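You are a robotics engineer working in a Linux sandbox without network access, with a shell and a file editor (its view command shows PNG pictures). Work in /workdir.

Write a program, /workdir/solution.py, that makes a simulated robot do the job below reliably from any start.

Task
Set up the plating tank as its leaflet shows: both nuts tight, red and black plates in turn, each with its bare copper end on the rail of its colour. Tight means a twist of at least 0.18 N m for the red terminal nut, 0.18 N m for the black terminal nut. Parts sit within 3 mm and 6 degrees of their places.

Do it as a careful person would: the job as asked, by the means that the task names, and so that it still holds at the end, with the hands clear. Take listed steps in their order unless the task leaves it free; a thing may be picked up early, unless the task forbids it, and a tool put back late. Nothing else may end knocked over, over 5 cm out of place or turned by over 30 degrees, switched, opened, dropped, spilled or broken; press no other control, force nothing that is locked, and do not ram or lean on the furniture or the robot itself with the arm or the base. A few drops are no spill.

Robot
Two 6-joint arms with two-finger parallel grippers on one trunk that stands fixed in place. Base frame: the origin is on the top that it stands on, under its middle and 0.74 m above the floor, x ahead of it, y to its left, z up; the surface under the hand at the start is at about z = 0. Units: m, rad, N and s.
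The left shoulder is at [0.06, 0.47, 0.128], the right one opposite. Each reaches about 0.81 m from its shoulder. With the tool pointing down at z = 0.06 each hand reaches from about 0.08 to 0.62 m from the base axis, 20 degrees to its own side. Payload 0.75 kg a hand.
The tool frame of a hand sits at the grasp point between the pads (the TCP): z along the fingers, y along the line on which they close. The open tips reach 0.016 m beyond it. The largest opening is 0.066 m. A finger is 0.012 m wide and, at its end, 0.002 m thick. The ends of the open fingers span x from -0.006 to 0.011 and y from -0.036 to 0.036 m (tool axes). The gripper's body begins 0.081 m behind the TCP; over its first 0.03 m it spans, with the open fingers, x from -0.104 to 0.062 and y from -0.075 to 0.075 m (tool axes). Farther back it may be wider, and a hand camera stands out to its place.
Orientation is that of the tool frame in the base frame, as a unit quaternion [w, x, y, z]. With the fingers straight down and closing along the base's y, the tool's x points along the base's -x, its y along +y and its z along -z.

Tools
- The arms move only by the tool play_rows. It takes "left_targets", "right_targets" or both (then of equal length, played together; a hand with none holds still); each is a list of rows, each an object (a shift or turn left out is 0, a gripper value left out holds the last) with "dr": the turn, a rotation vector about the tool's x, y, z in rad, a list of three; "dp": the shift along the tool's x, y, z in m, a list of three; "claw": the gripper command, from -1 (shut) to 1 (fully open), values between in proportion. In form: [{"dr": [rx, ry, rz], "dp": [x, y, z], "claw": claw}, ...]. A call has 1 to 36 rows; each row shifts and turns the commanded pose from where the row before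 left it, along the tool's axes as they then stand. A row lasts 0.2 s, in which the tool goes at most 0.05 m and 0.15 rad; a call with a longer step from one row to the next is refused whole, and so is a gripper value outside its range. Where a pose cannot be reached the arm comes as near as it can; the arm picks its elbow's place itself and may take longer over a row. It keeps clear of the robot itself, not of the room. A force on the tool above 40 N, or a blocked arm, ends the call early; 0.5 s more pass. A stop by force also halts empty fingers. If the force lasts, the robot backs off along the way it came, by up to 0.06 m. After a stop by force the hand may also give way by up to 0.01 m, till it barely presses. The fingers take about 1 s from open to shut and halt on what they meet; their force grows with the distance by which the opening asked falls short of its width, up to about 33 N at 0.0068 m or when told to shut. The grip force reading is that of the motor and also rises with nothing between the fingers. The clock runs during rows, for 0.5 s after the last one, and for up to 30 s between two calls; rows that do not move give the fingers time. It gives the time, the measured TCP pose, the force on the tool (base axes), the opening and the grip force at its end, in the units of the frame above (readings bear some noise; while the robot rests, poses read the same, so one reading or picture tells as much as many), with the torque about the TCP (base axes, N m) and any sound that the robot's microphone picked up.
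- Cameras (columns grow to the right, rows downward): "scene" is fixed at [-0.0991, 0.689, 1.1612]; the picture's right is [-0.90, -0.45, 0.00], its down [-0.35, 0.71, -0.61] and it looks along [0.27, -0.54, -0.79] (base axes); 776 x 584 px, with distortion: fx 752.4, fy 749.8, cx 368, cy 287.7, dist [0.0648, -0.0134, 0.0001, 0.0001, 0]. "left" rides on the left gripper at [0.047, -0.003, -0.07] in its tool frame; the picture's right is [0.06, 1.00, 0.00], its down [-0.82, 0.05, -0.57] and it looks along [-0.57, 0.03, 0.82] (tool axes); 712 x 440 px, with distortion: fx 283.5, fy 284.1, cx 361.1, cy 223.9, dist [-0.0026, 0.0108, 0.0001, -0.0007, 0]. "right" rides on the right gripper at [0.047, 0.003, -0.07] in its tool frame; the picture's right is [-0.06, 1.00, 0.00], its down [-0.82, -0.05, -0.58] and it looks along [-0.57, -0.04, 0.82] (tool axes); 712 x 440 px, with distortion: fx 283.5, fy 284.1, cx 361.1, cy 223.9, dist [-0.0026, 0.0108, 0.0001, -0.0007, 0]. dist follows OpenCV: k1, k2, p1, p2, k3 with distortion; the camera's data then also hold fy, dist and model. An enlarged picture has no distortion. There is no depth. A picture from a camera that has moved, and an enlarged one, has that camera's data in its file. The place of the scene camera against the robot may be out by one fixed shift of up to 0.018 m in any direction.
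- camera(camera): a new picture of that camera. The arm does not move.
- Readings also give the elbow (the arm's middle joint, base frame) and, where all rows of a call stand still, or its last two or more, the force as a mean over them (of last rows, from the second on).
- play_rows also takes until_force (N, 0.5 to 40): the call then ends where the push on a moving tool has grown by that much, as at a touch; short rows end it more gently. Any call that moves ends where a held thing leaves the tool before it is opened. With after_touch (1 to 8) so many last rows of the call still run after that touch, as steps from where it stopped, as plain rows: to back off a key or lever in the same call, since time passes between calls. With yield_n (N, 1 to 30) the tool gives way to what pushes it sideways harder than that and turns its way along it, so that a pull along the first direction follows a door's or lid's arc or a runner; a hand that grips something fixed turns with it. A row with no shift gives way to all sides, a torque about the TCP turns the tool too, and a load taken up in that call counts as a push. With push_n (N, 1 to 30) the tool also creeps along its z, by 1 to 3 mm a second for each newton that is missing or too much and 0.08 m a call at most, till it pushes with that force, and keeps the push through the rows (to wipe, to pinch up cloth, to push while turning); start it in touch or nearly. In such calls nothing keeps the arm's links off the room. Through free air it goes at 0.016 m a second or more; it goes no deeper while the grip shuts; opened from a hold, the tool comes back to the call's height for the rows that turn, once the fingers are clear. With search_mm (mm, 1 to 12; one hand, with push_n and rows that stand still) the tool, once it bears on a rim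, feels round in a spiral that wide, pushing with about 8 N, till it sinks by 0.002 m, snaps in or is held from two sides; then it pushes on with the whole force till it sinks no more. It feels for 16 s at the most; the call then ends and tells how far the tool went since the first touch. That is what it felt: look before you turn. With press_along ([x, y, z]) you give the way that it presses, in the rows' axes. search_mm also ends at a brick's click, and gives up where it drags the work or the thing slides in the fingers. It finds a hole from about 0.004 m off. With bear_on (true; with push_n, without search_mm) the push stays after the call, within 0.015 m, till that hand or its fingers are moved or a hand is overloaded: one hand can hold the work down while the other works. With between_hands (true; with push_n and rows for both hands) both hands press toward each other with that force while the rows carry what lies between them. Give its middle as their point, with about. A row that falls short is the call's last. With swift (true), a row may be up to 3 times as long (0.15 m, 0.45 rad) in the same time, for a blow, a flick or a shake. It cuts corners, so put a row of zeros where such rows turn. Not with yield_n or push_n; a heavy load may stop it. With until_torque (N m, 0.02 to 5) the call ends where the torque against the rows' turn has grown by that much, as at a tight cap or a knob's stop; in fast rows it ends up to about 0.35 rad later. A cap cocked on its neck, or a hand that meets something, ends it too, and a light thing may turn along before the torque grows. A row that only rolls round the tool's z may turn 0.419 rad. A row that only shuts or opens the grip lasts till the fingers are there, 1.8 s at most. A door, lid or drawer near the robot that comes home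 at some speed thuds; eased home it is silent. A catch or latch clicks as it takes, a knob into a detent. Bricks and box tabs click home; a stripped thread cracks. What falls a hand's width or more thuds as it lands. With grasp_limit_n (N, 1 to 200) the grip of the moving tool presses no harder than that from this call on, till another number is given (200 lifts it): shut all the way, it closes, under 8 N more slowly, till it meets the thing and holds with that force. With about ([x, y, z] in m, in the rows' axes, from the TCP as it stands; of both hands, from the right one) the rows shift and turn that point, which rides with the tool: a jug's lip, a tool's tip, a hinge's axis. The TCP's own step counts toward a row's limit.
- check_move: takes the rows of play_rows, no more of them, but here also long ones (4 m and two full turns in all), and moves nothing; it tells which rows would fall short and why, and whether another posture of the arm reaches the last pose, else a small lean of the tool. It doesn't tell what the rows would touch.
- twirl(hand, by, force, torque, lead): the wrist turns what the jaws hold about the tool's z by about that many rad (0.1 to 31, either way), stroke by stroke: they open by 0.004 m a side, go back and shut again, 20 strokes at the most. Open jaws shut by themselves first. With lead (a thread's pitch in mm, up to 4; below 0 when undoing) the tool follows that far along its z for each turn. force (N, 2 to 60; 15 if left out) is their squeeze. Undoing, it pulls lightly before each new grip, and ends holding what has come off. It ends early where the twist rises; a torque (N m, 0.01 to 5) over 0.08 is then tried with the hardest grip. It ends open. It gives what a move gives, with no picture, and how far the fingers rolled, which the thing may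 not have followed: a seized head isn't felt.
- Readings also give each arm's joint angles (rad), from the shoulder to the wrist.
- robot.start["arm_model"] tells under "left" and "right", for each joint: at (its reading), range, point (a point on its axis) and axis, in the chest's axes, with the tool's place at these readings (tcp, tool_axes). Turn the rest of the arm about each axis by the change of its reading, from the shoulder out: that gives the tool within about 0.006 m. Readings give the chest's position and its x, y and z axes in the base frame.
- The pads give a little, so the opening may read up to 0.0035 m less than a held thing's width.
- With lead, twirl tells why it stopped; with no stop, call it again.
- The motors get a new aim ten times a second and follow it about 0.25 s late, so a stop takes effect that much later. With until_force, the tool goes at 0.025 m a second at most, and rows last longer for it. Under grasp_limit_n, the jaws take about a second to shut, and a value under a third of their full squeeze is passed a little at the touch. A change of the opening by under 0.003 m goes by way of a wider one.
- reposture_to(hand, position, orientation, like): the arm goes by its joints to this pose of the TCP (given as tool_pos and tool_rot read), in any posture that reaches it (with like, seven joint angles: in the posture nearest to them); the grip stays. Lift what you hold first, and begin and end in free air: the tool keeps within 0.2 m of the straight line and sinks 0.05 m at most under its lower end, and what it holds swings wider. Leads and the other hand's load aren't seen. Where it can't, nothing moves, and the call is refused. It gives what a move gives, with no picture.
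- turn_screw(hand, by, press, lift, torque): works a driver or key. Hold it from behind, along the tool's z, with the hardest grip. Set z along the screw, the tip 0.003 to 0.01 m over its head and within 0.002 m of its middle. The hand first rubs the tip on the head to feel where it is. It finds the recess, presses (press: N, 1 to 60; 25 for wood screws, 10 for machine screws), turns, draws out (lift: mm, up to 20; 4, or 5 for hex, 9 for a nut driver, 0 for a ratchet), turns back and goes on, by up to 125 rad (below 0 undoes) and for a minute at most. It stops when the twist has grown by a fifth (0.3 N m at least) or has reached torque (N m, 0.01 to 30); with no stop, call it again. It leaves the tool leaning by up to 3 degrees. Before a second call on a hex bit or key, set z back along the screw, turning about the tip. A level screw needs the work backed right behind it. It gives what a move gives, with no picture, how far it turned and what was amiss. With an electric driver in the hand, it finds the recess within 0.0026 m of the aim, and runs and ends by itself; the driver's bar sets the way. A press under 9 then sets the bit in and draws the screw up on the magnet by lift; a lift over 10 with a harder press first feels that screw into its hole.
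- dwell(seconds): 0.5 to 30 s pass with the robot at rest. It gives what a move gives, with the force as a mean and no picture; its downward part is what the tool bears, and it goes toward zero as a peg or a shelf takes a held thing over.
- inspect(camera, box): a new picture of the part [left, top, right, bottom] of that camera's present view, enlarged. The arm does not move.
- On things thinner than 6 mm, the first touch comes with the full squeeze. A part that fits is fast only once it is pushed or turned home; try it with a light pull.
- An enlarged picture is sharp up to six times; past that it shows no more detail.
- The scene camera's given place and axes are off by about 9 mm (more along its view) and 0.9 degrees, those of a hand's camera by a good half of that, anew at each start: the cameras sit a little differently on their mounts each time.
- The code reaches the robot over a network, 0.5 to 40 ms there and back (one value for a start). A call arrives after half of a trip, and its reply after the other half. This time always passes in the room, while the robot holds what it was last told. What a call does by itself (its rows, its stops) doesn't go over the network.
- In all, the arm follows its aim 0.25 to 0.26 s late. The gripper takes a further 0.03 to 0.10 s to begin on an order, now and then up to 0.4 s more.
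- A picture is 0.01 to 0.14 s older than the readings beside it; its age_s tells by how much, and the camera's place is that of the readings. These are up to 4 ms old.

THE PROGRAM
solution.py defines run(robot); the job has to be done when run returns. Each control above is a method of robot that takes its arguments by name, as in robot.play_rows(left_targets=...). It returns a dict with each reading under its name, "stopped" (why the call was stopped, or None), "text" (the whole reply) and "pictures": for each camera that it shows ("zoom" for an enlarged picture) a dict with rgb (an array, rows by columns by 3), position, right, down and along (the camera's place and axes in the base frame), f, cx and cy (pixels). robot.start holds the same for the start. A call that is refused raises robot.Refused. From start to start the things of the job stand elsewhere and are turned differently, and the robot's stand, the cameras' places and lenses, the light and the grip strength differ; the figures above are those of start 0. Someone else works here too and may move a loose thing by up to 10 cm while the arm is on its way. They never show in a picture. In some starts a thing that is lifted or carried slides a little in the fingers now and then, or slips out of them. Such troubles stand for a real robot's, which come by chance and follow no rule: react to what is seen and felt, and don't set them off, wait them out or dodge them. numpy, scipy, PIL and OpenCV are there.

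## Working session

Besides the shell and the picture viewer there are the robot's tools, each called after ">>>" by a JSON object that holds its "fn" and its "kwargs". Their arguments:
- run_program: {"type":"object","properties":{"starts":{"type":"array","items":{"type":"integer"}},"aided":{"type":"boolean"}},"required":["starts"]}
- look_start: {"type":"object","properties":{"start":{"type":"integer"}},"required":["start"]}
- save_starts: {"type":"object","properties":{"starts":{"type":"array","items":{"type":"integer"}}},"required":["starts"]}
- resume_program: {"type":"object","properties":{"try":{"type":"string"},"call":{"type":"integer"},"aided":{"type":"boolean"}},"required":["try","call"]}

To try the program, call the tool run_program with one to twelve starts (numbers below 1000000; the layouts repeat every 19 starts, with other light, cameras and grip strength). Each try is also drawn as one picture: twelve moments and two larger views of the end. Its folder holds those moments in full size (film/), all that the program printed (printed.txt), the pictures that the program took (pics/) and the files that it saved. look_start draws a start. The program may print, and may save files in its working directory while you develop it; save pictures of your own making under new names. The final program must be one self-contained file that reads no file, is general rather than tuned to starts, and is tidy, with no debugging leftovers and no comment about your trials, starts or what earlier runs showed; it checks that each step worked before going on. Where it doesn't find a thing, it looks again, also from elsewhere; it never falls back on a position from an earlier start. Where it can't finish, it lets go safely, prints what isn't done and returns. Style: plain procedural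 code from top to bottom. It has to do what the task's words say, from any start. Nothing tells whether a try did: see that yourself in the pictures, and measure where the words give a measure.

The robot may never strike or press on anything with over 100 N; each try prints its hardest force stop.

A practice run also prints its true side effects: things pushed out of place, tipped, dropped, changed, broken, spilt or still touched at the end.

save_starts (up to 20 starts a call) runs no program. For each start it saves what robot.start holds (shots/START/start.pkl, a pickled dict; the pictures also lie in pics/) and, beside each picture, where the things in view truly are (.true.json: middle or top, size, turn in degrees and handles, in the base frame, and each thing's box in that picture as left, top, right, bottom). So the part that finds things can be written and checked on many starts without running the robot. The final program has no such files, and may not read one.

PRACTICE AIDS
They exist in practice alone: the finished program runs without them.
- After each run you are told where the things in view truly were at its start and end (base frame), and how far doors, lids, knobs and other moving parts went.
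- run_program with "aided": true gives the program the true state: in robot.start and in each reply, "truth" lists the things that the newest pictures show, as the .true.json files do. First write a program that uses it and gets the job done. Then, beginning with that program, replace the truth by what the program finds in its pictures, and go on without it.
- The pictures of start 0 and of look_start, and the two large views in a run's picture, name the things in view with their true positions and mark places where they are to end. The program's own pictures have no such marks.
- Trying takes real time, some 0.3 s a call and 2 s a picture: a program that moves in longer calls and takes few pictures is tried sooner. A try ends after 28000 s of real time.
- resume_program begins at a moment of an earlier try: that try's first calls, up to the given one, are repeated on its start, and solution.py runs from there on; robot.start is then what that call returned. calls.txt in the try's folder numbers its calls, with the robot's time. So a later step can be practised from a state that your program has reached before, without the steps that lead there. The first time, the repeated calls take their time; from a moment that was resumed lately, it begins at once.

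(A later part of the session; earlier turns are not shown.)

```bash
cd /workdir; grep -E '^(=====|plan|left|placed|TROUBLE|STOP|slid|gripped)' runs/021_start5/debug.txt | cut -c1-170 | head -150
```

```text
===== red nut call 234 t 0 cpu 1.26
plan red nut left 0 75 0.0 direct
gripped red nut 24.9 25.6 [-0.   0.   0.8  1.8 -0.1  1.3] 20.7
slid [ 0.1  0.  -1.2 -0.8  8.3  0. ]
slid [ 0.3  0.  -1.4 -1.3 11.1  0. ]
slid [ 0.3  0.  -1.4 -1.7 11.6  0. ]
slid [ 0.3  0.  -1.5 -1.9 11.5  0. ]
left red nut -0.18 [-0.1 -0.4 -0.1 -0.4  4.1  1.4]
===== red nut on stud call 266 t 397.1 cpu 2.81
gripped red nut 24.8 25.6 [ 0.3 -0.1  1.2 -4.5  5.7 -0.8] 20.9
gripped red nut 24.8 25.6 [-0.4  0.1  1.4 -1.6  3.9  3. ] 20.8
gripped red nut 24.4 25.6 [ 0.3  0.2 -0.2 -3.1  4.8 -1.4] 21.2
gripped red nut 24.7 25.6 [-0.1  0.  -0.2 -5.8  2.8  0.2] 21.1
gripped red nut 24.8 25.6 [-0.4  0.1 -0.3 -4.9  2.5  7. ] 20.5
gripped red nut 24.6 25.6 [-0.4  0.  -0.5 -0.4 -0.6 10. ] 20.9
gripped red nut 24.5 25.6 [-0.2  0.1 -0.4  1.2 -3.1  8.3] 21.2
gripped red nut 24.9 25.6 [-0.2  0.  -0.4  1.8 -3.4 14.9] 21.1
gripped red nut 24.9 25.6 [ 0.2  0.3  0.5  1.9 -1.4 17.5] 21.1
gripped red nut 24.6 25.6 [-0.4  0.2  0.3  0.4 -4.9 20.8] 21.1
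gripped red nut 24.7 25.6 [-0.2 -0.2  0.3  0.2 -4.9 24. ] 20.6
gripped red nut 25.3 25.6 [ 0.1  0.2  0.2  3.6 -1.2 24. ] 21.0
gripped red nut 24.9 25.6 [-0.3 -0.1  0.1  6.1 -6.1 27.8] 21.0
gripped red nut 24.2 25.6 [-0.5  0.1 -0.8  6.  -4.7 24.2] 21.4
gripped red nut 24.9 25.6 [-0.5  0.1  1.   1.9 -3.1 28.9] 21.1
gripped red nut 24.8 25.6 [-0.5  0.2 -0.9  4.3 -7.4 33.2] 20.6
gripped red nut 24.5 25.6 [ 0.2  0.5 -0.8  4.3 -5.8 35.5] 21.6
gripped red nut 24.8 25.6 [-0.2  0.2  0.1 -1.7 -6.3 33.5] 20.9
gripped red nut 25.1 25.6 [-0.2  0.3 -0.2  1.1 -4.1 40.6] 20.8
gripped red nut 25.2 25.6 [-0.1  0.  -0.2  2.2 -6.3 46.6] 20.8
gripped red nut 24.3 25.6 [ -0.2   0.2  -0.4   3.4 -11.5  44.7] 21.1
gripped red nut 24.8 25.6 [ 0.2 -0.  -0.1  2.2 -5.8 45.8] 21.0
gripped red nut 25.1 25.6 [ 0.2  0.1  1.3  5.4 -6.6 52.4] 20.6
gripped red nut 24.9 25.6 [ 0.2  0.2 -0.3  2.4 -5.7 -7.5] 20.7
gripped red nut 24.6 25.6 [-0.5  0.1 -0.8  5.  -9.8 -6.8] 21.3
gripped red nut 24.3 25.6 [ -0.3   0.3  -0.3   3.9 -10.7  -2.2] 20.5
gripped red nut 24.4 25.6 [ 0.2  0.   0.1  2.8 -6.5  2. ] 21.1
gripped red nut 24.6 25.6 [ 0.2 -0.  -0.3  3.  -5.7 11.7] 20.9
gripped red nut 25.0 25.6 [ 0.1  0.  -0.4  4.6 -3.9 14.8] 21.1
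gripped red nut 25.0 25.6 [-0.2  0.1 -0.2  6.6 -6.8 11.8] 20.5
gripped red nut 25.0 25.6 [ 0.2  0.3  0.4  5.1 -7.3 16.9] 21.1
gripped red nut 24.8 25.6 [ 0.   0.   0.   4.1 -7.2 22.5] 21.2
gripped red nut 24.4 25.6 [-0.1 -0.  -0.1  6.9 -9.6 26.8] 21.4
gripped red nut 24.7 25.6 [-0.4  0.1 -0.2  7.3 -9.3 28.3] 20.8
gripped red nut 24.7 25.6 [-0.4  0.1 -0.   8.7 -5.8 31. ] 21.1
gripped red nut 25.2 25.6 [-0.5  0.1 -0.1  7.7 -6.9 35.3] 21.3
gripped red nut 25.2 25.6 [-0.2  0.2 -0.2  4.  -9.4 36. ] 20.7
gripped red nut 24.9 25.6 [ 0.4  0.3 -0.5  4.  -6.5 42.2] 20.8
gripped red nut 24.5 25.6 [ 0.2 -0.3 -0.3  3.1 -9.5 44.9] 21.0
gripped red nut 24.3 25.6 [ 0.3 -0.1 -0.2  4.1 -7.7 45.8] 20.8
gripped red nut 25.0 25.6 [-0.3  0.  -0.5  1.3 -7.1 51.1] 20.6
placed red nut 0.82 0.54 [    0.3     0.1    -5.2     2.     -9.8 -1133.2]
===== black nut call 598 t 778.8 cpu 20.3
plan black nut left 0 210 0.07 direct
gripped black nut 24.6 25.6 [-0.5  0.8  0.1 -1.6 -3.8  2.4] 21.1
slid [ 0.1  0.  -0.6 -0.5 -4.5  0. ]
slid [ 0.2  0.  -0.8 -0.6 -8.3  0. ]
slid [  0.2  -0.   -0.9  -0.8 -10.1   0. ]
slid [  0.3  -0.   -0.9  -1.1 -10.5   0. ]
left black nut -0.28 [-0.4 -0.3 -0.2 -7.7  5.6 -0.5]
===== black nut on stud call 631 t 816.2 cpu 21.56
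gripped black nut 24.8 25.6 [-0.9  0.1 -0.4 -1.8 -6.9  2.6] 20.2
gripped black nut 24.9 25.6 [  0.3   0.3  -0.6  -5.1 -22.2   3.2] 20.9
gripped black nut 24.1 25.6 [  1.9   0.4   0.6  -0.7 -30.4   2.5] 20.9
gripped black nut 24.9 25.6 [  1.4  -0.1   0.8  -4.  -14.5  -0.5] 21.0
gripped black nut 24.9 25.6 [ 1.8  0.2  0.3 -8.  -7.7  4.1] 21.3
gripped black nut 24.0 25.6 [ 0.4  0.2 -0.  -5.1 -9.6  2.7] 20.9
gripped black nut 24.3 25.6 [  0.1   0.2  -0.2   8.7 -11.8  26.7] 21.1
gripped black nut 24.3 25.6 [  3.    0.3   0.4   9.2 -45.7  24.6] 21.5
TROUBLE the black nut is off its stud
===== black nut call 761 t 1003.8 cpu 26.84
plan black nut left 0 105 0.73 direct
gripped black nut 24.4 25.6 [0.5 0.3 0.2 1.  0.4 4.3] 21.3
slid [-0.2 -0.1  0.4 -4.2 45.3  0. ]
STOP play_rows 778 t: 1028.5
left_tool_pos: [0.0911, 0.2068, 0.1827]
left_tool_rot: [0.004, -0.214, 0.977, 0.01]
left_wrist_force: [1.1, -4.7, 2.2]
left_torque: [0.08, -0.01, 0.1]
left_gripper_width: 0.0
left_finger_force: 16.7
left_joint angles: [1.457, -0.283, 0.0, 2.023, -0.005, 1.422, 1.888]
left_elbow: [0.0576, 0
TROUBLE the left arm was stopped (stopped in row 15 (left hand): the held thing left the tool; the commanded pose is now the measured one)
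===== black nut call 778 t 1028.5 cpu 28.82
plan black nut left 0 105 0.06 direct
TROUBLE the black nut has slipped out of the fingers
===== red plate 1 call 782 t 1034.8 cpu 30.42
plan red plate 1 right -24 0 1.21 direct
gripped red plate 1 7.2 7.9 [-0.3  0.   0.   3.1 -1.5  0.7] 20.8
slid [-0.6  0.1  1.   3.6 -1.   1.6]
slid [-0.6  0.1  1.2  3.  -1.2  0.6]
slid [-0.8  0.1  1.5  3.3 -3.5 -0.9]
slid [-1.   0.1  1.8  3.3 -2.2 -1.7]
slid [-0.9  0.2  1.8  3.1  1.9  1.2]
slid [-0.9  0.1  1.9  3.9 12.3 -1.1]
left red plate 1 68.25 [ -3.4  -7.4  68.3 -10.6  20.1   8.2]
slid [-0.8  0.1  2.1  4.5 17.6 -1.8]
slid [-0.7  0.1  2.3  5.1 19.7 -1.8]
slid [-0.7  0.1  2.3  5.3 23.2 -2. ]
slid [-0.7  0.1  2.3  5.4 27.6 -1.3]
left red plate 1 67.91 [-5.8  0.6 69.8 -3.2 23.6 -4. ]
slid [-0.5  0.1  2.4  5.6 32.9 -1.1]
slid [-0.5  0.1  2.5  5.5 34.9 -1.1]
left red plate 1 67.17 [-2.2  0.6 67.6 -1.3 11.8  0.5]
slid [ -1.2   0.1   2.2  -0.5 121.4  -0. ]
slid [ -1.1   0.1   2.    0.6 125.1  -0.1]
slid [ -1.1   0.1   1.9   1.  130.4  -0.4]
slid [ -1.    0.1   1.9   2.  131.1  -0.7]
slid [ -1.    0.1   2.    2.5 129.2  -1. ]
slid [ -1.    0.1   2.1   2.9 126.4  -1.1]
slid [ -1.    0.1   2.1   2.9 125.6  -1.2]
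left red plate 1 3.09 [ 0.2  0.8  2.8 -1.   5.9 -0.4]
slid [ -1.    0.1   1.9   3.9 120.7  -0.4]
slid [ -1.    0.    1.7   4.3 116.8  -0.3]
slid [ -1.    0.    1.7   4.2 111.7  -0.5]
left red plate 1 2.72 [ 0.1 -0.6  2.8 -2.  -0.2  1.9]
TROUBLE the red plate 1 does not go in
===== red plate 1 call 987 t 1223.6 cpu 46.83
plan red plate 1 right -24 0 3.06 [323.1 -79.6  83. ]
slid [ -1.1  -0.    1.7   4.8 108.8  -0.6]
slid [ -1.1  -0.    1.8   5.7 102.1  -0.6]
slid [-1.2 -0.1  2.   5.8 98.2 -1.2]
slid [ -1.2   0.    1.7   4.2 114.5  -0.1]
slid [ -1.2   0.1   1.4   3.6 125.9   0.4]
slid [ -1.1   0.1   1.3   3.3 132.3   0.7]
slid [ -1.1   0.1   1.2   3.1 136.4   0.8]
left red plate 1 1.08 [ -0.9  -0.9   1.2 -10.1  11.8  -1.2]
===== red plate 1 call 1039 t 1266.8 cpu 48.69
plan red plate 1 right -32 0 2.53 direct
gripped red plate 1 7.4 7.9 [-0.6 -1.3  0.2  7.4 -2.2  4.1] 20.8
slid [  0.   -0.1   1.    5.7 -26.1  -2.4]
slid [  0.1   0.    0.9   1.8 -22.6  -3.4]
slid [  0.2   0.    0.8   0.4 -22.8  -3.2]
slid [  0.3   0.1   0.7  -1.1 -22.6  -3.2]
slid [  0.3   0.1   0.9  -1.2 -26.3  -2.8]
slid [  0.1   0.1   0.9  -0.7 -30.1  -2.4]
left red plate 1 0.95 [-2.7  0.4  1.1  0.2 15.7  4.5]
placed red plate 1 2.52 0.87 [-2.3  1.   0.4 13.8  0.4  6.4]
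===== red plate 2 call 1110 t 1329.3 cpu 51.95
plan red plate 2 left 16 270 0.94 direct
gripped red plate 2 31.2 31.6 [ 0.  -0.5  0.9  2.7  0.5  0.2] 21.3
slid [-0.  -0.1 -1.1 -0.  -2.1  1.8]
slid [-0.1 -0.1 -1.1 -1.3 -1.4  0.7]
slid [-0.1 -0.1 -1.1 -1.3 -1.4  0.5]
slid [-0.1 -0.1 -1.1 -0.9 -1.6  0.8]
left red plate 2 0.5 [ 1.1 -0.1  0.6  1.6 -8.5  0.7]
placed red plate 2 1.07 0.27 [ 1.  -0.   0.4  0.8 -4.  -2.5]
===== red plate 3 call 1169 t 1396.6 cpu 54.05
plan red plate 3 right -32 0 1.97 direct
gripped red plate 3 7.5 7.9 [-0.1 -0.3  0.6  1.3  1.8 -4.7] 20.9
```

```bash
cd /workdir; grep -E '^(=====|plan|left|placed|TROUBLE|STOP|gripped)' runs/021_start5/debug.txt | cut -c1-170 | tail -n +95 | head -70; echo; grep -nE '^(stroke black|=====.*nut|view)' runs/021_start5/debug.txt | sed -n '50,85p' | cut -c1-150
```

```text
===== red plate 2 call 1110 t 1329.3 cpu 51.95
plan red plate 2 left 16 270 0.94 direct
gripped red plate 2 31.2 31.6 [ 0.  -0.5  0.9  2.7  0.5  0.2] 21.3
left red plate 2 0.5 [ 1.1 -0.1  0.6  1.6 -8.5  0.7]
placed red plate 2 1.07 0.27 [ 1.  -0.   0.4  0.8 -4.  -2.5]
===== red plate 3 call 1169 t 1396.6 cpu 54.05
plan red plate 3 right -32 0 1.97 direct
gripped red plate 3 7.5 7.9 [-0.1 -0.3  0.6  1.3  1.8 -4.7] 20.9
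left red plate 3 1.07 [-2.  -0.6  1.3 -5.4 13.4 -2.5]
placed red plate 3 2.03 0.24 [-1.8 -0.5  0.8 -3.   2.7  1.1]
===== red plate 4 call 1253 t 1482.1 cpu 55.61
plan red plate 4 left 24 270 1.43 direct
gripped red plate 4 31.4 31.6 [-0.6  1.1 -0.3 -4.2 -1.5 -0.1] 21.2
left red plate 4 0.15 [-0.2 -0.2  0.3  3.7 -5.   0.7]
placed red plate 4 0.64 0.62 [-0.5  0.1  0.4 10.5 -2.2 -1. ]
===== black plate 1 call 1311 t 1551.0 cpu 57.23
plan black plate 1 right -32 180 5.15 direct
gripped black plate 1 7.7 7.9 [ 0.6 -0.3  0.6  5.1 -0.7  1. ] 21.2
left black plate 1 0.94 [  2.2   0.1   1.    2.4 -14.3  -0.4]
placed black plate 1 2.08 0.25 [ 2.  -0.2  0.4  0.2  0.1 -4.4]
===== black plate 2 call 1371 t 1614.1 cpu 58.96
plan black plate 2 right -32 180 5.05 direct
gripped black plate 2 7.4 7.9 [-0.5 -0.8 -0.6 -1.1 -1.7  0. ] 21.1
left black plate 2 1.02 [  2.2  -0.4   1.1   1.2 -14.1  -0.7]
placed black plate 2 2.15 0.22 [ 2.  -0.5  0.7 -3.7  0.2  0.5]
===== black plate 3 call 1434 t 1676.6 cpu 61.18
plan black plate 3 left 40 270 5.51 direct
gripped black plate 3 31.5 31.6 [ 0.2  0.3  0.6 -0.5  5.5  5. ] 21.0
left black plate 3 0.17 [ -0.5  -0.9   0.4 -10.4   2.7  -3.2]
placed black plate 3 1.37 0.44 [-1.1 -0.8  0.2 -1.  -2.3 -7.2]
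===== heater call 1502 t 1763.2 cpu 64.76
plan heater left -8 165 0.87 direct
gripped heater 19.0 19.8 [ 1.2  1.3  0.1 -0.2  7.3 -2.5] 21.3
left heater 1.0 [-0.8  0.5  1.2  7.9  5.5 -0.4]
placed heater 1.39 0.76 [ -0.8   0.3   1.4   5.3  12.1 261.3]
===== probe call 1554 t 1821.1 cpu 67.2
plan probe left 8 150 0.76 direct
gripped probe 14.5 15.8 [-0.5  0.2  1.2 -0.8  1.1 -1.1] 21.6
left probe 0.06 [ 1.1 -0.   0.1 -1.1 -7.7 -1. ]
placed probe 0.72 0.55 [  -0.5    1.     0.1    4.6  -10.6 2093.3]
===== thermometer call 1604 t 1875.6 cpu 69.09
plan thermometer left 8 150 0.45 direct
gripped thermometer 13.8 14.8 [ 0.8 -0.3 -0.3  0.5  4.7  1.6] 21.0
TROUBLE the thermometer has slid in the fingers
===== thermometer call 1630 t 1910.2 cpu 71.8
plan thermometer left 8 150 0.87 direct
left thermometer 2.08 [-3.3  4.3  2.4 16.1 11.5 -6.6]
placed thermometer 21.61 7.64 [ -13.4   -4.9    4.9   56.6 -122.3  515.4]
TROUBLE the thermometer is 22 mm and 8 degrees off its place
===== thermometer call 1657 t 1936.6 cpu 74.12
plan thermometer left -8 60 7.06 direct
TROUBLE the fingers were held up over the thermometer

588:view 48 left call 582 [ 74.5 109.7 127.2]
610:view 49 left call 594 [ 75.4 110.4 126.5]
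615:view 50 left call 597 [ 75.6 109.9 169.4]
620:===== black nut call 598 t 778.8 cpu 20.3
623:view 51 left call 601 [411.4 193.9 167.3]
627:view 52 left call 603 [408.  190.2  65.4]
631:view 53 left call 605 [408.1 192.1  37.2]
646:view 54 left call 615 [408.6 191.4 176. ]
650:view 55 left call 617 [ 95.  207.  176.8]
657:view 56 left call 619 [ 96.5 208.2 157.9]
667:view 57 left call 624 [ 96.4 208.2 139.3]
686:===== black nut on stud call 631 t 816.2 cpu 21.56
705:view 58 left call 644 [ 97.4 206.2 132.8]
708:stroke black nut 5.59 -0.2 [103.9 -49.7  10.8] []
732:view 59 left call 660 [ 96.6 207.6 132.4]
736:stroke black nut 11.24 -0.87 [103.9 -50.5  10.1] []
759:view 60 left call 676 [ 97.6 206.2 132.3]
762:stroke black nut 16.82 -1.64 [103.8 -51.2   9.4] []
784:view 61 left call 691 [ 97.8 203.8 132.1]
787:stroke black nut 22.41 -2.7 [103.9 -50.8   8.3] []
809:view 62 left call 706 [ 96.6 205.6 129.2]
812:stroke black nut 28.0 -3.72 [103.9 -50.6   7.3] []
835:view 63 left call 722 [ 96.6 207.8 128.9]
838:stroke black nut 33.58 -4.67 [104.  -50.4   6.3] []
859:view 64 left call 736 [ 97.  207.6 127.5]
864:stroke black nut 38.47 -5.22 [104.1 -50.2   5.8] [220.]
879:view 65 left call 746 [ 98.5 207.6 127.1]
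885:stroke black nut 38.97 -5.44 [104.  -52.5   5.6] [220. 260.]
902:view 66 left call 759 [ 97.5 205.1 128. ]
907:stroke black nut 39.47 -5.61 [104.2 -53.4   5.4] [220. 260. 185.]
910:===== black nut call 761 t 1003.8 cpu 26.84
913:view 67 left call 764 [ 97.7 207.1 201. ]
919:view 68 left call 766 [ 96.6 209.7 170.9]
925:view 69 left call 768 [ 95.6 210.1 140.9]
938:view 70 left call 777 [ 98.5 214.3 173. ]
953:===== black nut call 778 t 1028.5 cpu 28.82
```

View /workdir/runs/021_start5/film.png

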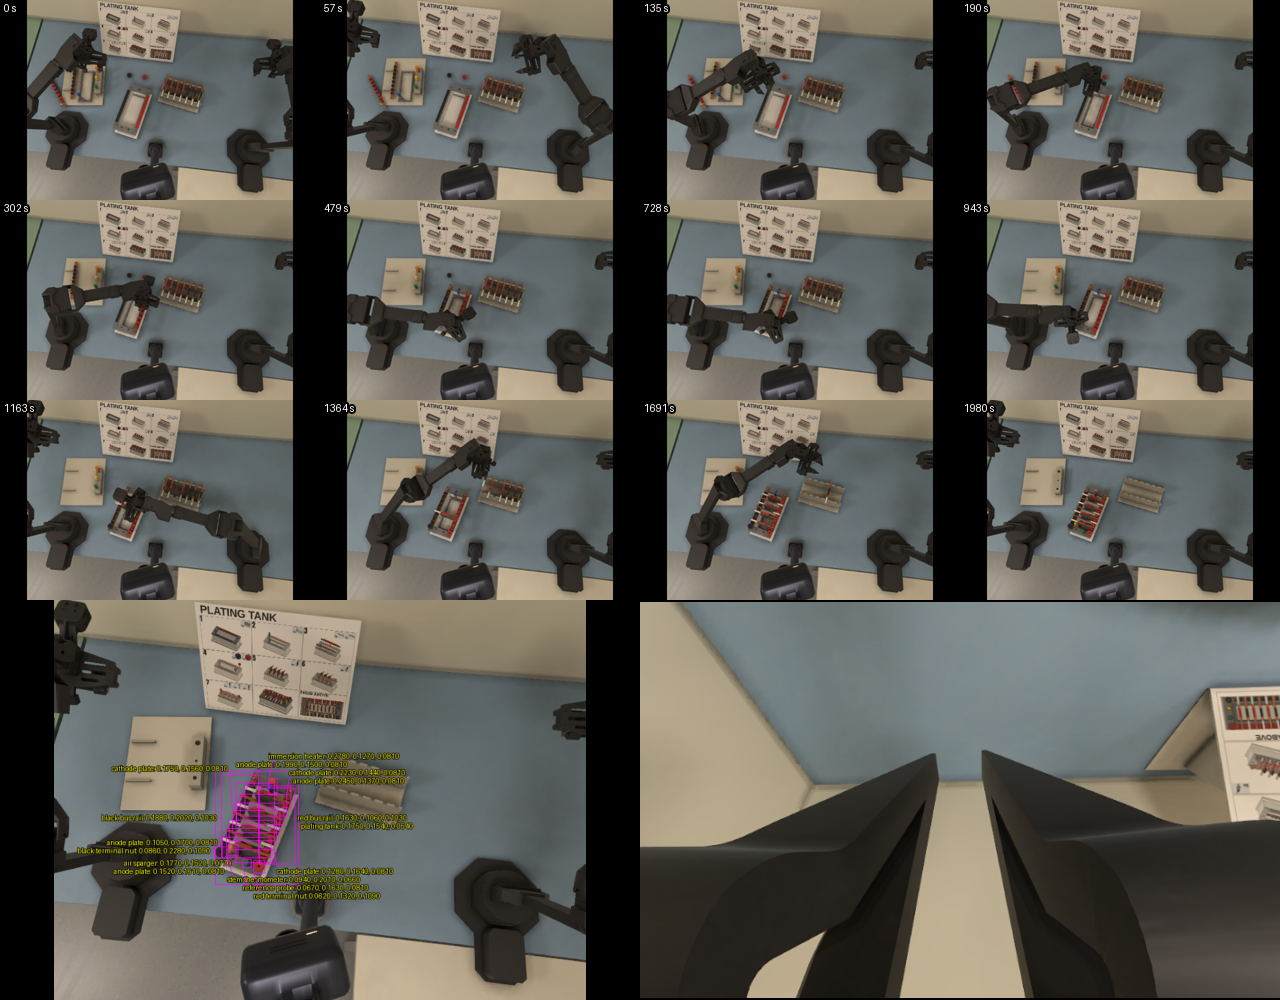

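```bash
cd /workdir; export OMP_NUM_THREADS=1 OPENBLAS_NUM_THREADS=1; sed -n '838,960p' runs/021_start5/debug.txt | grep -vE '^(follow|settle)' | cut -c1-190; python sv.py runs/021_start5 63 65 66 68 69 70
```

```text
stroke black nut 33.58 -4.67 [104.  -50.4   6.3] []
gripped black nut 24.0 25.6 [ 0.4  0.2 -0.  -5.1 -9.6  2.7] 20.9
turn 10 180.0 20.0 0.23 24.0 [104.5 -50.3  32.3]
turn 20 170.0 10.0 0.35 24.0 [104.8 -50.5  32.2]
turn 30 150.0 -10.0 0.22 24.0 [104.7 -50.7  32.4]
turn 40 170.0 10.0 0.35 24.0 [104.4 -50.9  32.3]
turn 50 160.0 0.0 0.24 24.0 [104.2 -50.9  32.2]
turn 60 170.0 10.0 0.23 24.0 [104.1 -50.7  31.8]
turn 70 380.0 220.0 1.81 24.8 [102.5 -50.3  32. ]
view 64 left call 736 [ 97.  207.6 127.5]
sight tank 0 0.97 0.43 2.53 [ 0.  -0.3  0.   3.3  0.9  1.4] [0. 0. 0. 2. 3. 3.]
sight black nut 0 0.8 0.08 0.06 [-0.   0.  -0.   3.8  2.9  0.5] [ 0.  0.  0. 20. 19. 35.]
sight black nut 1 0.86 0.08 0.05 [-0.2 -0.1  0.2  6.3  9.8  3.1] [ 2.  2.  2. 72. 72. 78.]
sight black nut 2 0.93 0.09 0.01 [-0.2 -0.   0.2  8.1 10.5 16.1] [  5.   5.   5. 211. 211. 213.]
stroke black nut 38.47 -5.22 [104.1 -50.2   5.8] [220.]
gripped black nut 24.3 25.6 [  0.1   0.2  -0.2   8.7 -11.8  26.7] 21.1
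turn 1 410.0 250.0 0.45 24.3 [103.9 -50.   31.8]
turn 2 370.0 210.0 0.98 24.5 [104.3 -49.6  32.2]
turn 3 430.0 270.0 0.66 24.7 [104.2 -49.9  32.2]
turn 4 260.0 100.0 1.47 24.5 [104.7 -49.3  32.2]
turn 5 260.0 100.0 2.0 24.1 [105.3 -49.1  32. ]
view 65 left call 746 [ 98.5 207.6 127.1]
sight tank 0 0.5 0.22 4.75 [-0.3  0.2 -0.  -2.5  1.1  4.6] [0. 0. 0. 2. 3. 3.]
sight tank 1 0.58 0.25 1.93 [-0.5  0.3  0.1 -3.8  0.2  6.1] [2. 2. 1. 3. 4. 9.]
sight tank 2 0.98 0.44 15.99 [ -0.1   1.6  -0.4 -27.7   1.8  -6.6] [ 5.  5.  1.  7.  7. 26.]
sight black nut 0 0.79 0.07 6.57 [ 1.8  0.9  0.8 -7.6 23.  73.5] [  1.   1.   1.  38.  37. 161.]
sight black nut 1 0.93 0.09 1.5 [  2.3   1.1  -0.2 -17.3  26.   -1.2] [  2.   2.   2.  79.  79. 175.]
stroke black nut 38.97 -5.44 [104.  -52.5   5.6] [220. 260.]
gripped black nut 24.3 25.6 [  3.    0.3   0.4   9.2 -45.7  24.6] 21.5
turn 1 320.0 160.0 0.11 24.4 [104.2 -50.6  31.1]
turn 2 370.0 210.0 0.57 24.4 [104.3 -50.2  31.2]
turn 3 160.0 0.0 1.65 24.1 [104.9 -49.4  31.1]
turn 4 230.0 70.0 2.46 23.3 [105.3 -48.8  31.2]
view 66 left call 759 [ 97.5 205.1 128. ]
sight tank 0 0.96 0.53 47.11 [  0.1   2.3  -0.7 -18.8  -1.3   0.9] [1. 1. 1. 3. 6. 5.]
sight tank 1 0.99 0.54 33.61 [  0.    2.6  -0.4 -22.   -1.5  -0.5] [ 2.  2.  1.  4.  7. 10.]
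sight tank 2 0.99 0.54 11.88 [ -0.3   2.9   0.3 -24.5  -5.   -0.2] [ 5.  5.  2.  7.  9. 27.]
sight black nut 0 0.83 0.08 4.1 [ 1.3  1.1  0.3 -4.9  8.8 96.6] [  1.   1.   1.  30.  29. 111.]
stroke black nut 39.47 -5.61 [104.2 -53.4   5.4] [220. 260. 185.]
TROUBLE the black nut is off its stud
===== black nut call 761 t 1003.8 cpu 26.84
plan black nut left 0 105 0.73 direct
view 67 left call 764 [ 97.7 207.1 201. ]
sight black nut 0 0.79 0.07 4.72 [  1.5   1.4  -1.7  -3.4  -0.9 -47. ] [ 1.  1.  1. 22. 23. 45.]
sight black nut 1 0.82 0.08 1.4 [ 1.4  1.7 -0.6 -6.1  0.1 17.2] [ 2.  2.  1. 28. 29. 83.]
sight black nut 2 0.93 0.09 0.46 [  1.3   1.8  -0.1 -14.    6.9  96.1] [  5.   5.   2.  58.  57. 215.]
view 68 left call 766 [ 96.6 209.7 170.9]
sight black nut 0 0.7 0.06 0.48 [  0.2  -0.6  -0.9  -6.7  -2.4 -12.6] [ 1.  1.  2. 42. 38. 57.]
sight black nut 1 0.77 0.07 0.72 [  0.2  -0.7  -1.4  -8.   -0.1 -33.3] [ 2.  2.  2. 46. 41. 90.]
sight black nut 2 0.92 0.08 0.23 [  0.2  -0.6  -0.1 -29.6 -13.2  23. ] [  5.   5.   2.  68.  65. 217.]
view 69 left call 768 [ 95.6 210.1 140.9]
sight black nut 0 0.84 0.07 0.7 [  0.   -0.3  -1.5  -3.4  -1.2 -38.4] [ 1.  1.  2. 42. 39. 76.]
lower 7.98 [ 0.7 -1.   1. ]
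lower 3.99 [-0.3 -0.  -0.7]
lower 0.0 [-0.3  0.3 -0.1]
gripped black nut 24.4 25.6 [0.5 0.3 0.2 1.  0.4 4.3] 21.3
view 70 left call 777 [ 98.5 214.3 173. ]
sight black nut 0 0.5 0.03 0.15 [-0.2  0.6 -0.1  3.8  0.1  0. ] [ 1.  2.  2. 36. 14. 11.]
sight black nut 1 0.56 0.03 0.44 [-0.3  0.9 -0.6 45.7  7.7 -0. ] [ 1.  3.  3. 76. 35. 30.]
sight black nut 2 0.62 0.03 0.88 [ -0.6   2.4  -1.1 187.5  39.5   0.4] [  2.   6.   5. 207.  83.  64.]
slid [-0.2 -0.1  0.4 -4.2 45.3  0. ]
STOP play_rows 778 t: 1028.5
left_tool_pos: [0.0911, 0.2068, 0.1827]
left_tool_rot: [0.004, -0.214, 0.977, 0.01]
left_wrist_force: [1.1, -4.7, 2.2]
left_torque: [0.08, -0.01, 0.1]
left_gripper_width: 0.0
left_finger_force: 16.7
left_joint angles: [1.457, -0.283, 0.0, 2.023, -0.005, 1.422, 1.888]
left_elbow: [0.0576, 0
TROUBLE the left arm was stopped (stopped in row 15 (left hand): the held thing left the tool; the commanded pose is now the measured one)
===== black nut call 778 t 1028.5 cpu 28.82
plan black nut left 0 105 0.06 direct
view 71 left call 782 [ 96.2 201.2 177.4]
TROUBLE the black nut has slipped out of the fingers
===== red plate 1 call 782 t 1034.8 cpu 30.42
plan red plate 1 right -24 0 1.21 direct
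```

View /workdir/v/a.png

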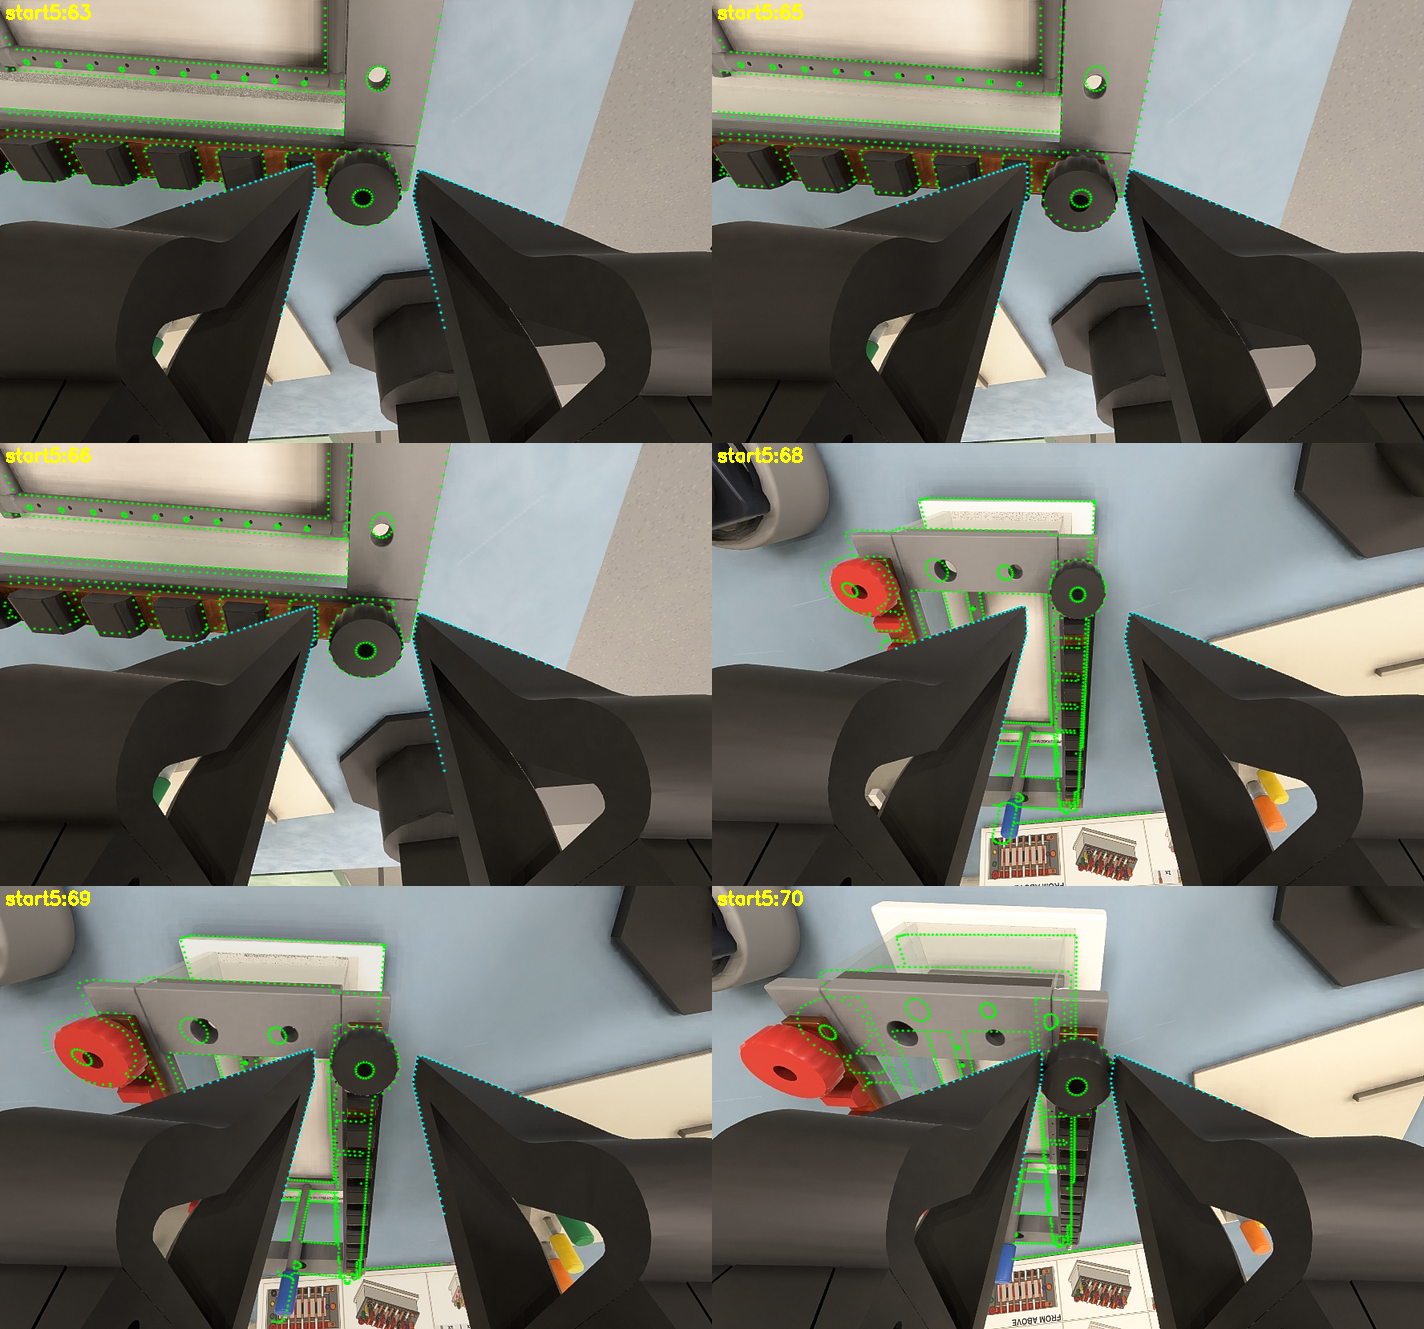

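```bash
cd /workdir; export OMP_NUM_THREADS=1 OPENBLAS_NUM_THREADS=1; sed -n '960,1200p' runs/021_start5/debug.txt | grep -E '^(view|sight tank|track|left|line_up)' | cut -c1-150 | head -75; grep -n 'thermometer' runs/021_start5/debug.txt | head -1
```

```text
view 72 right call 788 [323.5 -78.8 196.8]
view 73 right call 790 [323.2 -80.2 164.2]
view 74 right call 792 [323.8 -79.8 134.3]
view 75 right call 803 [323.8 -79.9 247.3]
view 76 right call 806 [164.6 135.3 247.9]
sight tank 0 0.46 0.31 12.05 [  1.    2.7  -1.4  12.7  -7.9 -13.5] [2. 2. 2. 7. 9. 7.]
sight tank 1 0.45 0.3 7.16 [  0.9   3.5   0.2  11.4   1.  -18.4] [ 3.  3.  2.  7. 10. 11.]
sight tank 2 0.44 0.3 3.65 [  0.7   4.5   2.1  10.6   5.7 -21.1] [ 5.  5.  2.  9. 11. 27.]
track black rail right 0.13 0.1 17.16 [-0. -2. -2.  0. -1. -0.] [1. 1. 1. 8. 7. 5.]
view 77 right call 815 [162.7 133.9 208.4]
sight tank 0 0.4 0.24 1.33 [-0.8  0.3 -0.   0.4  0.4 -0.9] [1. 1. 1. 4. 6. 5.]
sight tank 1 0.48 0.36 27.53 [-6.5  6.6 -2.2 -3.3  3.1 -2.8] [ 2.  2.  1.  4.  7. 10.]
sight tank 2 0.5 0.37 24.86 [-3.6  3.3 -7.5  1.2  2.7 -3. ] [ 5.  5.  2.  8.  9. 27.]
track black rail right 0.11 0.09 3.74 [-0.  1.  1. -0. -1.  1.] [1. 1. 1. 8. 7. 5.]
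line_up red plate 1 76.0 9.4
view 78 right call 818 [167.3 126.9 204. ]
sight tank 0 0.5 0.32 2.72 [-0.1 -0.5 -0.2 -4.1  1.1 -1.3] [1. 1. 1. 3. 6. 5.]
sight tank 1 0.53 0.33 1.5 [-1.2 -0.3  0.1 -4.   0.7 -1.1] [ 2.  2.  1.  4.  7. 10.]
sight tank 2 0.57 0.39 24.31 [-10.7  -9.6   2.4  25.    4.2  -1.2] [ 5.  5.  1.  7.  9. 27.]
track black rail right 0.18 0.14 8.3 [ 0.  2.  1.  3.  3. -1.] [1. 1. 1. 9. 6. 6.]
line_up red plate 1 76.0 14.66
view 79 right call 826 [197.4 129.6 207. ]
sight tank 0 0.4 0.32 15.94 [-2.3  2.1  0.1  2.   3.1 -1.6] [1. 1. 1. 4. 5. 6.]
sight tank 1 0.47 0.36 23.53 [-2.5  9.9  0.1 -7.5  0.2 -0.4] [ 2.  2.  1.  5.  6. 10.]
sight tank 2 0.46 0.36 7.83 [ -1.   11.2   2.  -10.5   0.9  -1. ] [ 5.  5.  1.  8.  9. 27.]
track black rail right 0.12 0.1 0.16 [-0. -0. -0.  0. -1.  0.] [1. 1. 1. 8. 6. 5.]
line_up red plate 1 76.0 19.5
view 80 right call 834 [183.1 123.1 206.7]
sight tank 0 0.49 0.32 9.18 [-0.3 -1.1  0.8 -4.   1.7 -2. ] [1. 1. 1. 3. 6. 5.]
sight tank 1 0.51 0.33 2.19 [-0.5 -1.4  0.8 -1.6  1.4 -1.8] [ 2.  2.  1.  4.  6. 10.]
sight tank 2 0.5 0.39 11.33 [10.3 -3.9  0.7 18.4 -0.6 -0.9] [ 5.  5.  1.  7.  9. 27.]
track black rail right 0.02 0.02 0.05 [ 0. -0. -0.  0.  0. -0.] [1. 1. 1. 9. 7. 6.]
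line_up red plate 1 76.0 14.2
left red plate 1 68.25 [ -3.4  -7.4  68.3 -10.6  20.1   8.2]
view 81 right call 844 [170.5 130.2 209. ]
sight tank 0 0.48 0.32 7.17 [ 0.2  2.  -0.1  0.5 -1.1  0.5] [1. 1. 1. 4. 6. 6.]
sight tank 1 0.44 0.34 2.43 [ 0.5  2.6 -0.1 -4.4  1.1 -0.7] [ 2.  2.  1.  5.  6. 10.]
sight tank 2 0.49 0.38 26.84 [  1.3   5.   -2.4 -36.3   1.5  -0.7] [ 5.  5.  1.  8.  9. 27.]
track black rail right 0.1 0.08 4.06 [1. 1. 1. 0. 1. 2.] [1. 1. 1. 8. 8. 6.]
line_up red plate 1 76.0 6.2
view 82 right call 847 [168.4 124.6 204.8]
sight tank 0 0.38 0.24 1.56 [-0.  -0.8  0.1 -1.9  0.5  0.8] [1. 1. 1. 4. 7. 6.]
sight tank 1 0.49 0.3 21.3 [-1.4 -7.3  1.8  3.1 -4.   0.4] [ 2.  2.  1.  4.  7. 10.]
sight tank 2 0.57 0.35 16.57 [  0.4 -10.3   1.   25.    4.6  -1.5] [ 5.  5.  1.  8. 10. 27.]
track black rail right 0.21 0.18 6.23 [-0.  1.  1. -0. -1.  1.] [1. 1. 1. 9. 7. 7.]
line_up red plate 1 76.0 10.76
view 83 right call 855 [169.8 135.2 208.2]
sight tank 0 0.49 0.31 0.66 [-0.2  0.4 -0.   0.5  2.6 -2. ] [1. 1. 1. 4. 6. 6.]
sight tank 1 0.48 0.3 0.26 [-0.4  0.5  0.2  0.5  1.9 -2. ] [ 2.  2.  1.  5.  7. 11.]
sight tank 2 0.52 0.39 9.25 [  0.4   8.9  -1.2 -16.9   4.   -2.7] [ 5.  5.  1.  8.  9. 27.]
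track black rail right 0.09 0.08 1.57 [ 0.  1.  1.  0. -0. -0.] [1. 1. 1. 8. 7. 6.]
line_up red plate 1 76.0 9.13
view 84 right call 862 [168.1 126.1 205.8]
sight tank 0 0.42 0.26 0.35 [ 0.3 -0.2 -0.1 -1.2  1.  -1.3] [1. 1. 1. 4. 7. 6.]
sight tank 1 0.51 0.35 23.43 [-0.9 -7.1  1.9  7.1  1.3 -1.8] [ 2.  2.  1.  4.  7. 10.]
sight tank 2 0.55 0.32 14.21 [-9.4 -9.2  0.7 19.6 -1.3  0.4] [ 5.  5.  1.  8. 10. 27.]
track black rail right 0.22 0.19 15.47 [-0.  2.  1. -1. -0. -0.] [1. 1. 1. 8. 6. 5.]
line_up red plate 1 76.0 7.15
left red plate 1 67.91 [-5.8  0.6 69.8 -3.2 23.6 -4. ]
view 85 right call 873 [169.3 131.6 206.7]
sight tank 0 0.38 0.24 0.18 [ 0.2  0.   0.1  0.7  1.8 -1.2] [1. 1. 1. 3. 6. 5.]
sight tank 1 0.5 0.34 3.4 [0.3 2.3 0.  5.8 1.8 0.8] [ 2.  2.  1.  4.  6. 10.]
sight tank 2 0.48 0.37 22.45 [ -0.2  10.6  -0.2 -31.4   2.1  -0.9] [ 5.  5.  1.  7.  9. 27.]
track black rail right 0.03 0.03 0.03 [ 0. -0.  0.  0.  0.  0.] [1. 1. 1. 8. 6. 5.]
line_up red plate 1 76.0 2.0
view 86 right call 877 [168.4 129.8 207.3]
sight tank 0 0.54 0.33 0.81 [ 0.4 -0.  -0.2  1.6  0.4 -0.1] [1. 1. 1. 3. 5. 5.]
sight tank 1 0.52 0.37 6.27 [-0.8 -2.3  1.4  2.6 -1.  -1.4] [ 2.  2.  1.  4.  5. 10.]
sight tank 2 0.44 0.33 28.18 [ 15.6 -18.6  -2.9  -9.3  -5.1   3. ] [ 5.  5.  1.  7.  8. 27.]
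track black rail right 0.03 0.02 0.0 [-0. -0.  0. -0.  0.  0.] [1. 1. 1. 8. 5. 4.]
line_up red plate 1 76.0 0.12
left red plate 1 67.17 [-2.2  0.6 67.6 -1.3 11.8  0.5]
view 87 right call 888 [170.5 131.  207.7]
sight tank 0 0.51 0.31 0.74 [ 0.2 -0.  -0.1  2.4  0.4 -0.2] [1. 0. 0. 3. 5. 4.]
sight tank 1 0.49 0.35 6.4 [-0.5 -2.8  1.1  4.6 -0.1 -2.1] [ 2.  2.  1.  4.  5. 10.]
2634:===== thermometer call 1604 t 1875.6 cpu 69.09
```

```bash
cd /workdir; n=$(grep -n 'thermometer' runs/021_start5/debug.txt | head -1 | cut -d: -f1); tail -n +$n runs/021_start5/debug.txt | grep -vE '^(follow|settle|track)' | cut -c1-150 | head -100
```

```text
===== thermometer call 1604 t 1875.6 cpu 69.09
plan thermometer left 8 150 0.45 direct
view 181 left call 1607 [345.7 353.2 180. ]
sight thermometer 0 1.0 0.1 0.11 [ 0.1  0.2  0.1  3.1 -0.7 -2.1] [ 1.  1.  1. 10.  8. 81.]
view 182 left call 1609 [345.3 351.3 149.9]
sight thermometer 0 1.0 0.1 0.21 [-0.1  0.3  0.1  2.5  0.1 -1.1] [ 1.  1.  1.  7.  7. 79.]
view 183 left call 1611 [345.1 351.1 119.7]
sight thermometer 0 1.0 0.1 0.29 [-0.3 -0.1 -0.   0.2 -0.1  1.4] [ 1.  1.  1.  6.  6. 75.]
lower 21.58 [ 0.   0.7 -0.2]
lower 17.98 [-1.8  0.6 -1.4]
lower 14.39 [ 0.3  0.2 -0.4]
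lower 10.79 [ 1.1 -0.1  1.5]
lower 7.19 [-0.1 -0.5  0.6]
lower 3.6 [ 0.2 -0.4 -0.5]
lower 0.0 [-0.6 -0.1  0.6]
gripped thermometer 13.8 14.8 [ 0.8 -0.3 -0.3  0.5  4.7  1.6] 21.0
view 184 left call 1623 [345.1 349.9 236.8]
sight thermometer 0 0.95 0.04 0.23 [-1.1  0.5  0.5  6.1 12.1  0.1] [ 3.  2.  2. 21. 32. 11.]
slid [-0.6 -0.  -0.   0.7  8.6  0. ]
view 185 left call 1625 [ 71.2 193.  236.4]
sight thermometer 0 0.83 0.03 0.1 [-0.   0.1  0.2  1.3 -0.2 -0. ] [ 1.  1.  1.  8. 12. 11.]
slid [-0.6  0.  -0.2 -0.3  9.1 -0.1]
sight tank 0 0.74 0.34 0.19 [-0.3  0.2  0.2  0.6  0.5  0.1] [1. 1. 1. 4. 4. 4.]
sight tank 1 0.74 0.34 0.09 [-0.3  0.2  0.3  0.5  0.3  0.1] [ 2.  2.  1.  5.  4. 10.]
sight tank 2 0.75 0.34 0.04 [-0.3  0.2  0.3  0.4  0.1  0.2] [ 5.  5.  2.  8.  8. 27.]
view 186 left call 1629 [ 72.7 195.9 187.4]
sight thermometer 0 0.77 0.03 0.07 [-0.1  0.1 -0.1  1.3  0.2 -0. ] [ 1.  1.  1.  7. 11. 12.]
sight thermometer 1 0.75 0.03 0.02 [-0.   0.1 -0.1  2.3 -0.4  0.2] [ 5.  4.  2. 43. 63. 30.]
sight thermometer 2 0.82 0.06 2.24 [  13.5   -4.4    0.4  -71.  -219.4   -1. ] [ 15.  10.   5. 119. 185.  64.]
slid [   2.2   -0.2    1.8  -43.2 -210.4   -4.9]
TROUBLE the thermometer has slid in the fingers
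===== thermometer call 1630 t 1910.2 cpu 71.8
plan thermometer left 8 150 0.87 direct
view 187 left call 1632 [ 64.9 199.6 236.8]
sight thermometer 0 0.81 0.04 1.45 [-1.6  0.1  2.8 10.1 11.  -4.5] [ 2.  1.  5. 17. 25. 63.]
slid [ 1.2 -0.9 -2.5 -4.  14.7  2.7]
sight tank 0 0.76 0.24 0.34 [ 0.3  0.3  0.2  0.7 -0.4 -0.1] [1. 1. 1. 4. 4. 4.]
sight tank 1 0.76 0.24 0.1 [ 0.4  0.3  0.2  0.3 -0.3 -0.2] [ 2.  2.  1.  5.  4. 10.]
sight tank 2 0.76 0.24 0.05 [ 0.4  0.3  0.3 -0.  -0.2  0. ] [ 5.  5.  2.  8.  8. 27.]
view 188 left call 1634 [ 66.4 199.3 184.8]
sight thermometer 0 0.93 0.06 0.24 [-0.2  0.2  0.1  5.8  3.3 -0.3] [ 1.  1.  3. 15. 21. 63.]
slid [ 1.1 -1.1 -2.6 -6.9 20.2  1.7]
sight tank 0 0.63 0.22 0.73 [ 0.2 -0.3 -0.3  0.5  0.1  0.5] [1. 1. 1. 4. 3. 4.]
sight tank 1 0.75 0.26 0.81 [ 0.3 -0.3 -0.1  3.5  0.2  0.7] [2. 2. 1. 4. 4. 9.]
sight tank 2 0.79 0.28 4.98 [ 0.3 -0.5 -0.4 16.4  1.6  1. ] [ 5.  5.  1.  7.  7. 27.]
line_up thermometer 66.0 0.26
lower 66.11 [-0.1  0.5 -0.8]
lower 62.22 [-0.1 -0.8  2.2]
lower 58.33 [ 0.4 -0.3  0.2]
lower 54.44 [ 1.3  0.  -1. ]
lower 50.56 [ 0.9 -0.1  0.2]
lower 46.67 [ 0.3 -0.2  0.2]
lower 42.78 [ 0.3 -0.1  0.1]
lower 38.89 [0.7 0.4 0.5]
lower 35.0 [ 0.6  0.2 -0.6]
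lower 31.11 [0.1 0.1 0.7]
lower 27.22 [ 1.  -0.5  1.2]
lower 23.33 [ 0.4  0.  -0.1]
lower 19.44 [ 0.9 -0.   0.8]
lower 15.56 [ 1.6 -0.9  0.8]
lower 11.67 [ 1.7 -1.   1.4]
lower 7.78 [ 2.3 -1.2  1.7]
lower 3.89 [ 3.  -1.7  3.1]
lower 0.0 [ 3.1 -2.1  6.1]
left thermometer 2.08 [-3.3  4.3  2.4 16.1 11.5 -6.6]
view 189 left call 1656 [ 69.2 197.1 180.8]
sight tank 0 0.61 0.21 0.27 [-0.1  0.1 -0.2 -0.3  0.7 -1. ] [1. 1. 1. 4. 4. 5.]
sight tank 1 0.73 0.25 3.96 [-0.1  0.5 -0.   8.6  0.4 -3.8] [ 2.  2.  1.  4.  4. 10.]
sight tank 2 0.74 0.26 0.03 [-0.1 -0.1 -0.2  0.4  0.4 -0.4] [ 5.  5.  1.  8.  8. 27.]
sight thermometer 0 0.0 0.0 0.0 [ 0.  0.  0. -0.  0.  0.] [ 1.  1.  1. 27. 27. 27.]
sight thermometer 1 0.0 0.0 0.0 [ 0.  0.  0. -0.  0.  0.] [ 2.  2.  2. 32. 32. 32.]
sight thermometer 2 0.55 0.06 10.97 [ -11.    -2.     2.4    7.1 -144.9    0.1] [ 5.  5.  5. 59. 59. 59.]
placed thermometer 21.61 7.64 [ -13.4   -4.9    4.9   56.6 -122.3  515.4]
TROUBLE the thermometer is 22 mm and 8 degrees off its place
===== thermometer call 1657 t 1936.6 cpu 74.12
plan thermometer left -8 60 7.06 direct
view 190 left call 1662 [101.5 206.8 210.5]
sight thermometer 0 0.77 0.08 13.08 [  3.6   1.9 -11.9  24.9 -81.1 -15.6] [ 2.  2.  4. 15. 27. 59.]
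sight thermometer 1 0.77 0.08 10.52 [  3.5   1.9 -10.3  17.9 -74.8 -21.4] [ 3.  3.  4. 16. 27. 62.]
sight thermometer 2 0.86 0.09 7.15 [  3.1   1.3  -8.1  -1.  -64.2 -50.3] [ 5.  5.  5. 21. 30. 79.]
view 191 left call 1664 [102.4 208.7 168.3]
sight thermometer 0 0.7 0.07 4.24 [-1.3  0.8 -1.1  1.6  1.9 11.5] [ 1.  1.  2.  9. 10. 58.]
sight thermometer 1 0.62 0.06 1.14 [-1.2  1.3 -0.2  1.6  5.1  4.8] [ 2.  2.  3. 11. 10. 61.]
sight thermometer 2 0.71 0.07 0.36 [-1.2  1.4 -0.4  5.2  4.9 10.1] [ 5.  5.  3. 19. 16. 78.]
view 192 left call 1666 [101.3 208.2 137.4]
sight thermometer 0 0.72 0.06 2.23 [-0.5  0.3 -1.4  0.9 -1.3  3.6] [ 1.  1.  2.  8.  7. 56.]
sight thermometer 1 0.75 0.06 0.35 [-0.2  0.9 -0.5 -0.1 -1.1 -1.6] [ 2.  2.  2. 10.  8. 59.]
sight thermometer 2 0.75 0.06 0.1 [-0.3  0.8 -0.4 -2.6 -0.5 -9.2] [ 5.  5.  2. 19. 15. 76.]
lower 21.56 [ 0.2 -0.4  0.9]
lower 17.96 [0.2 0.5 0.1]
lower 14.37 [-0.7 -0.1  0.4]
lower 10.78 [-0.5 -0.2  3.7]
lower 7.19 [ 0.2 -1.1  7.2]
TROUBLE the fingers were held up over the thermometer
```

```bash
cd /workdir; export OMP_NUM_THREADS=1 OPENBLAS_NUM_THREADS=1; python sv.py runs/021_start5 184 185 186 188 189 191
```

```text
(no output)
```

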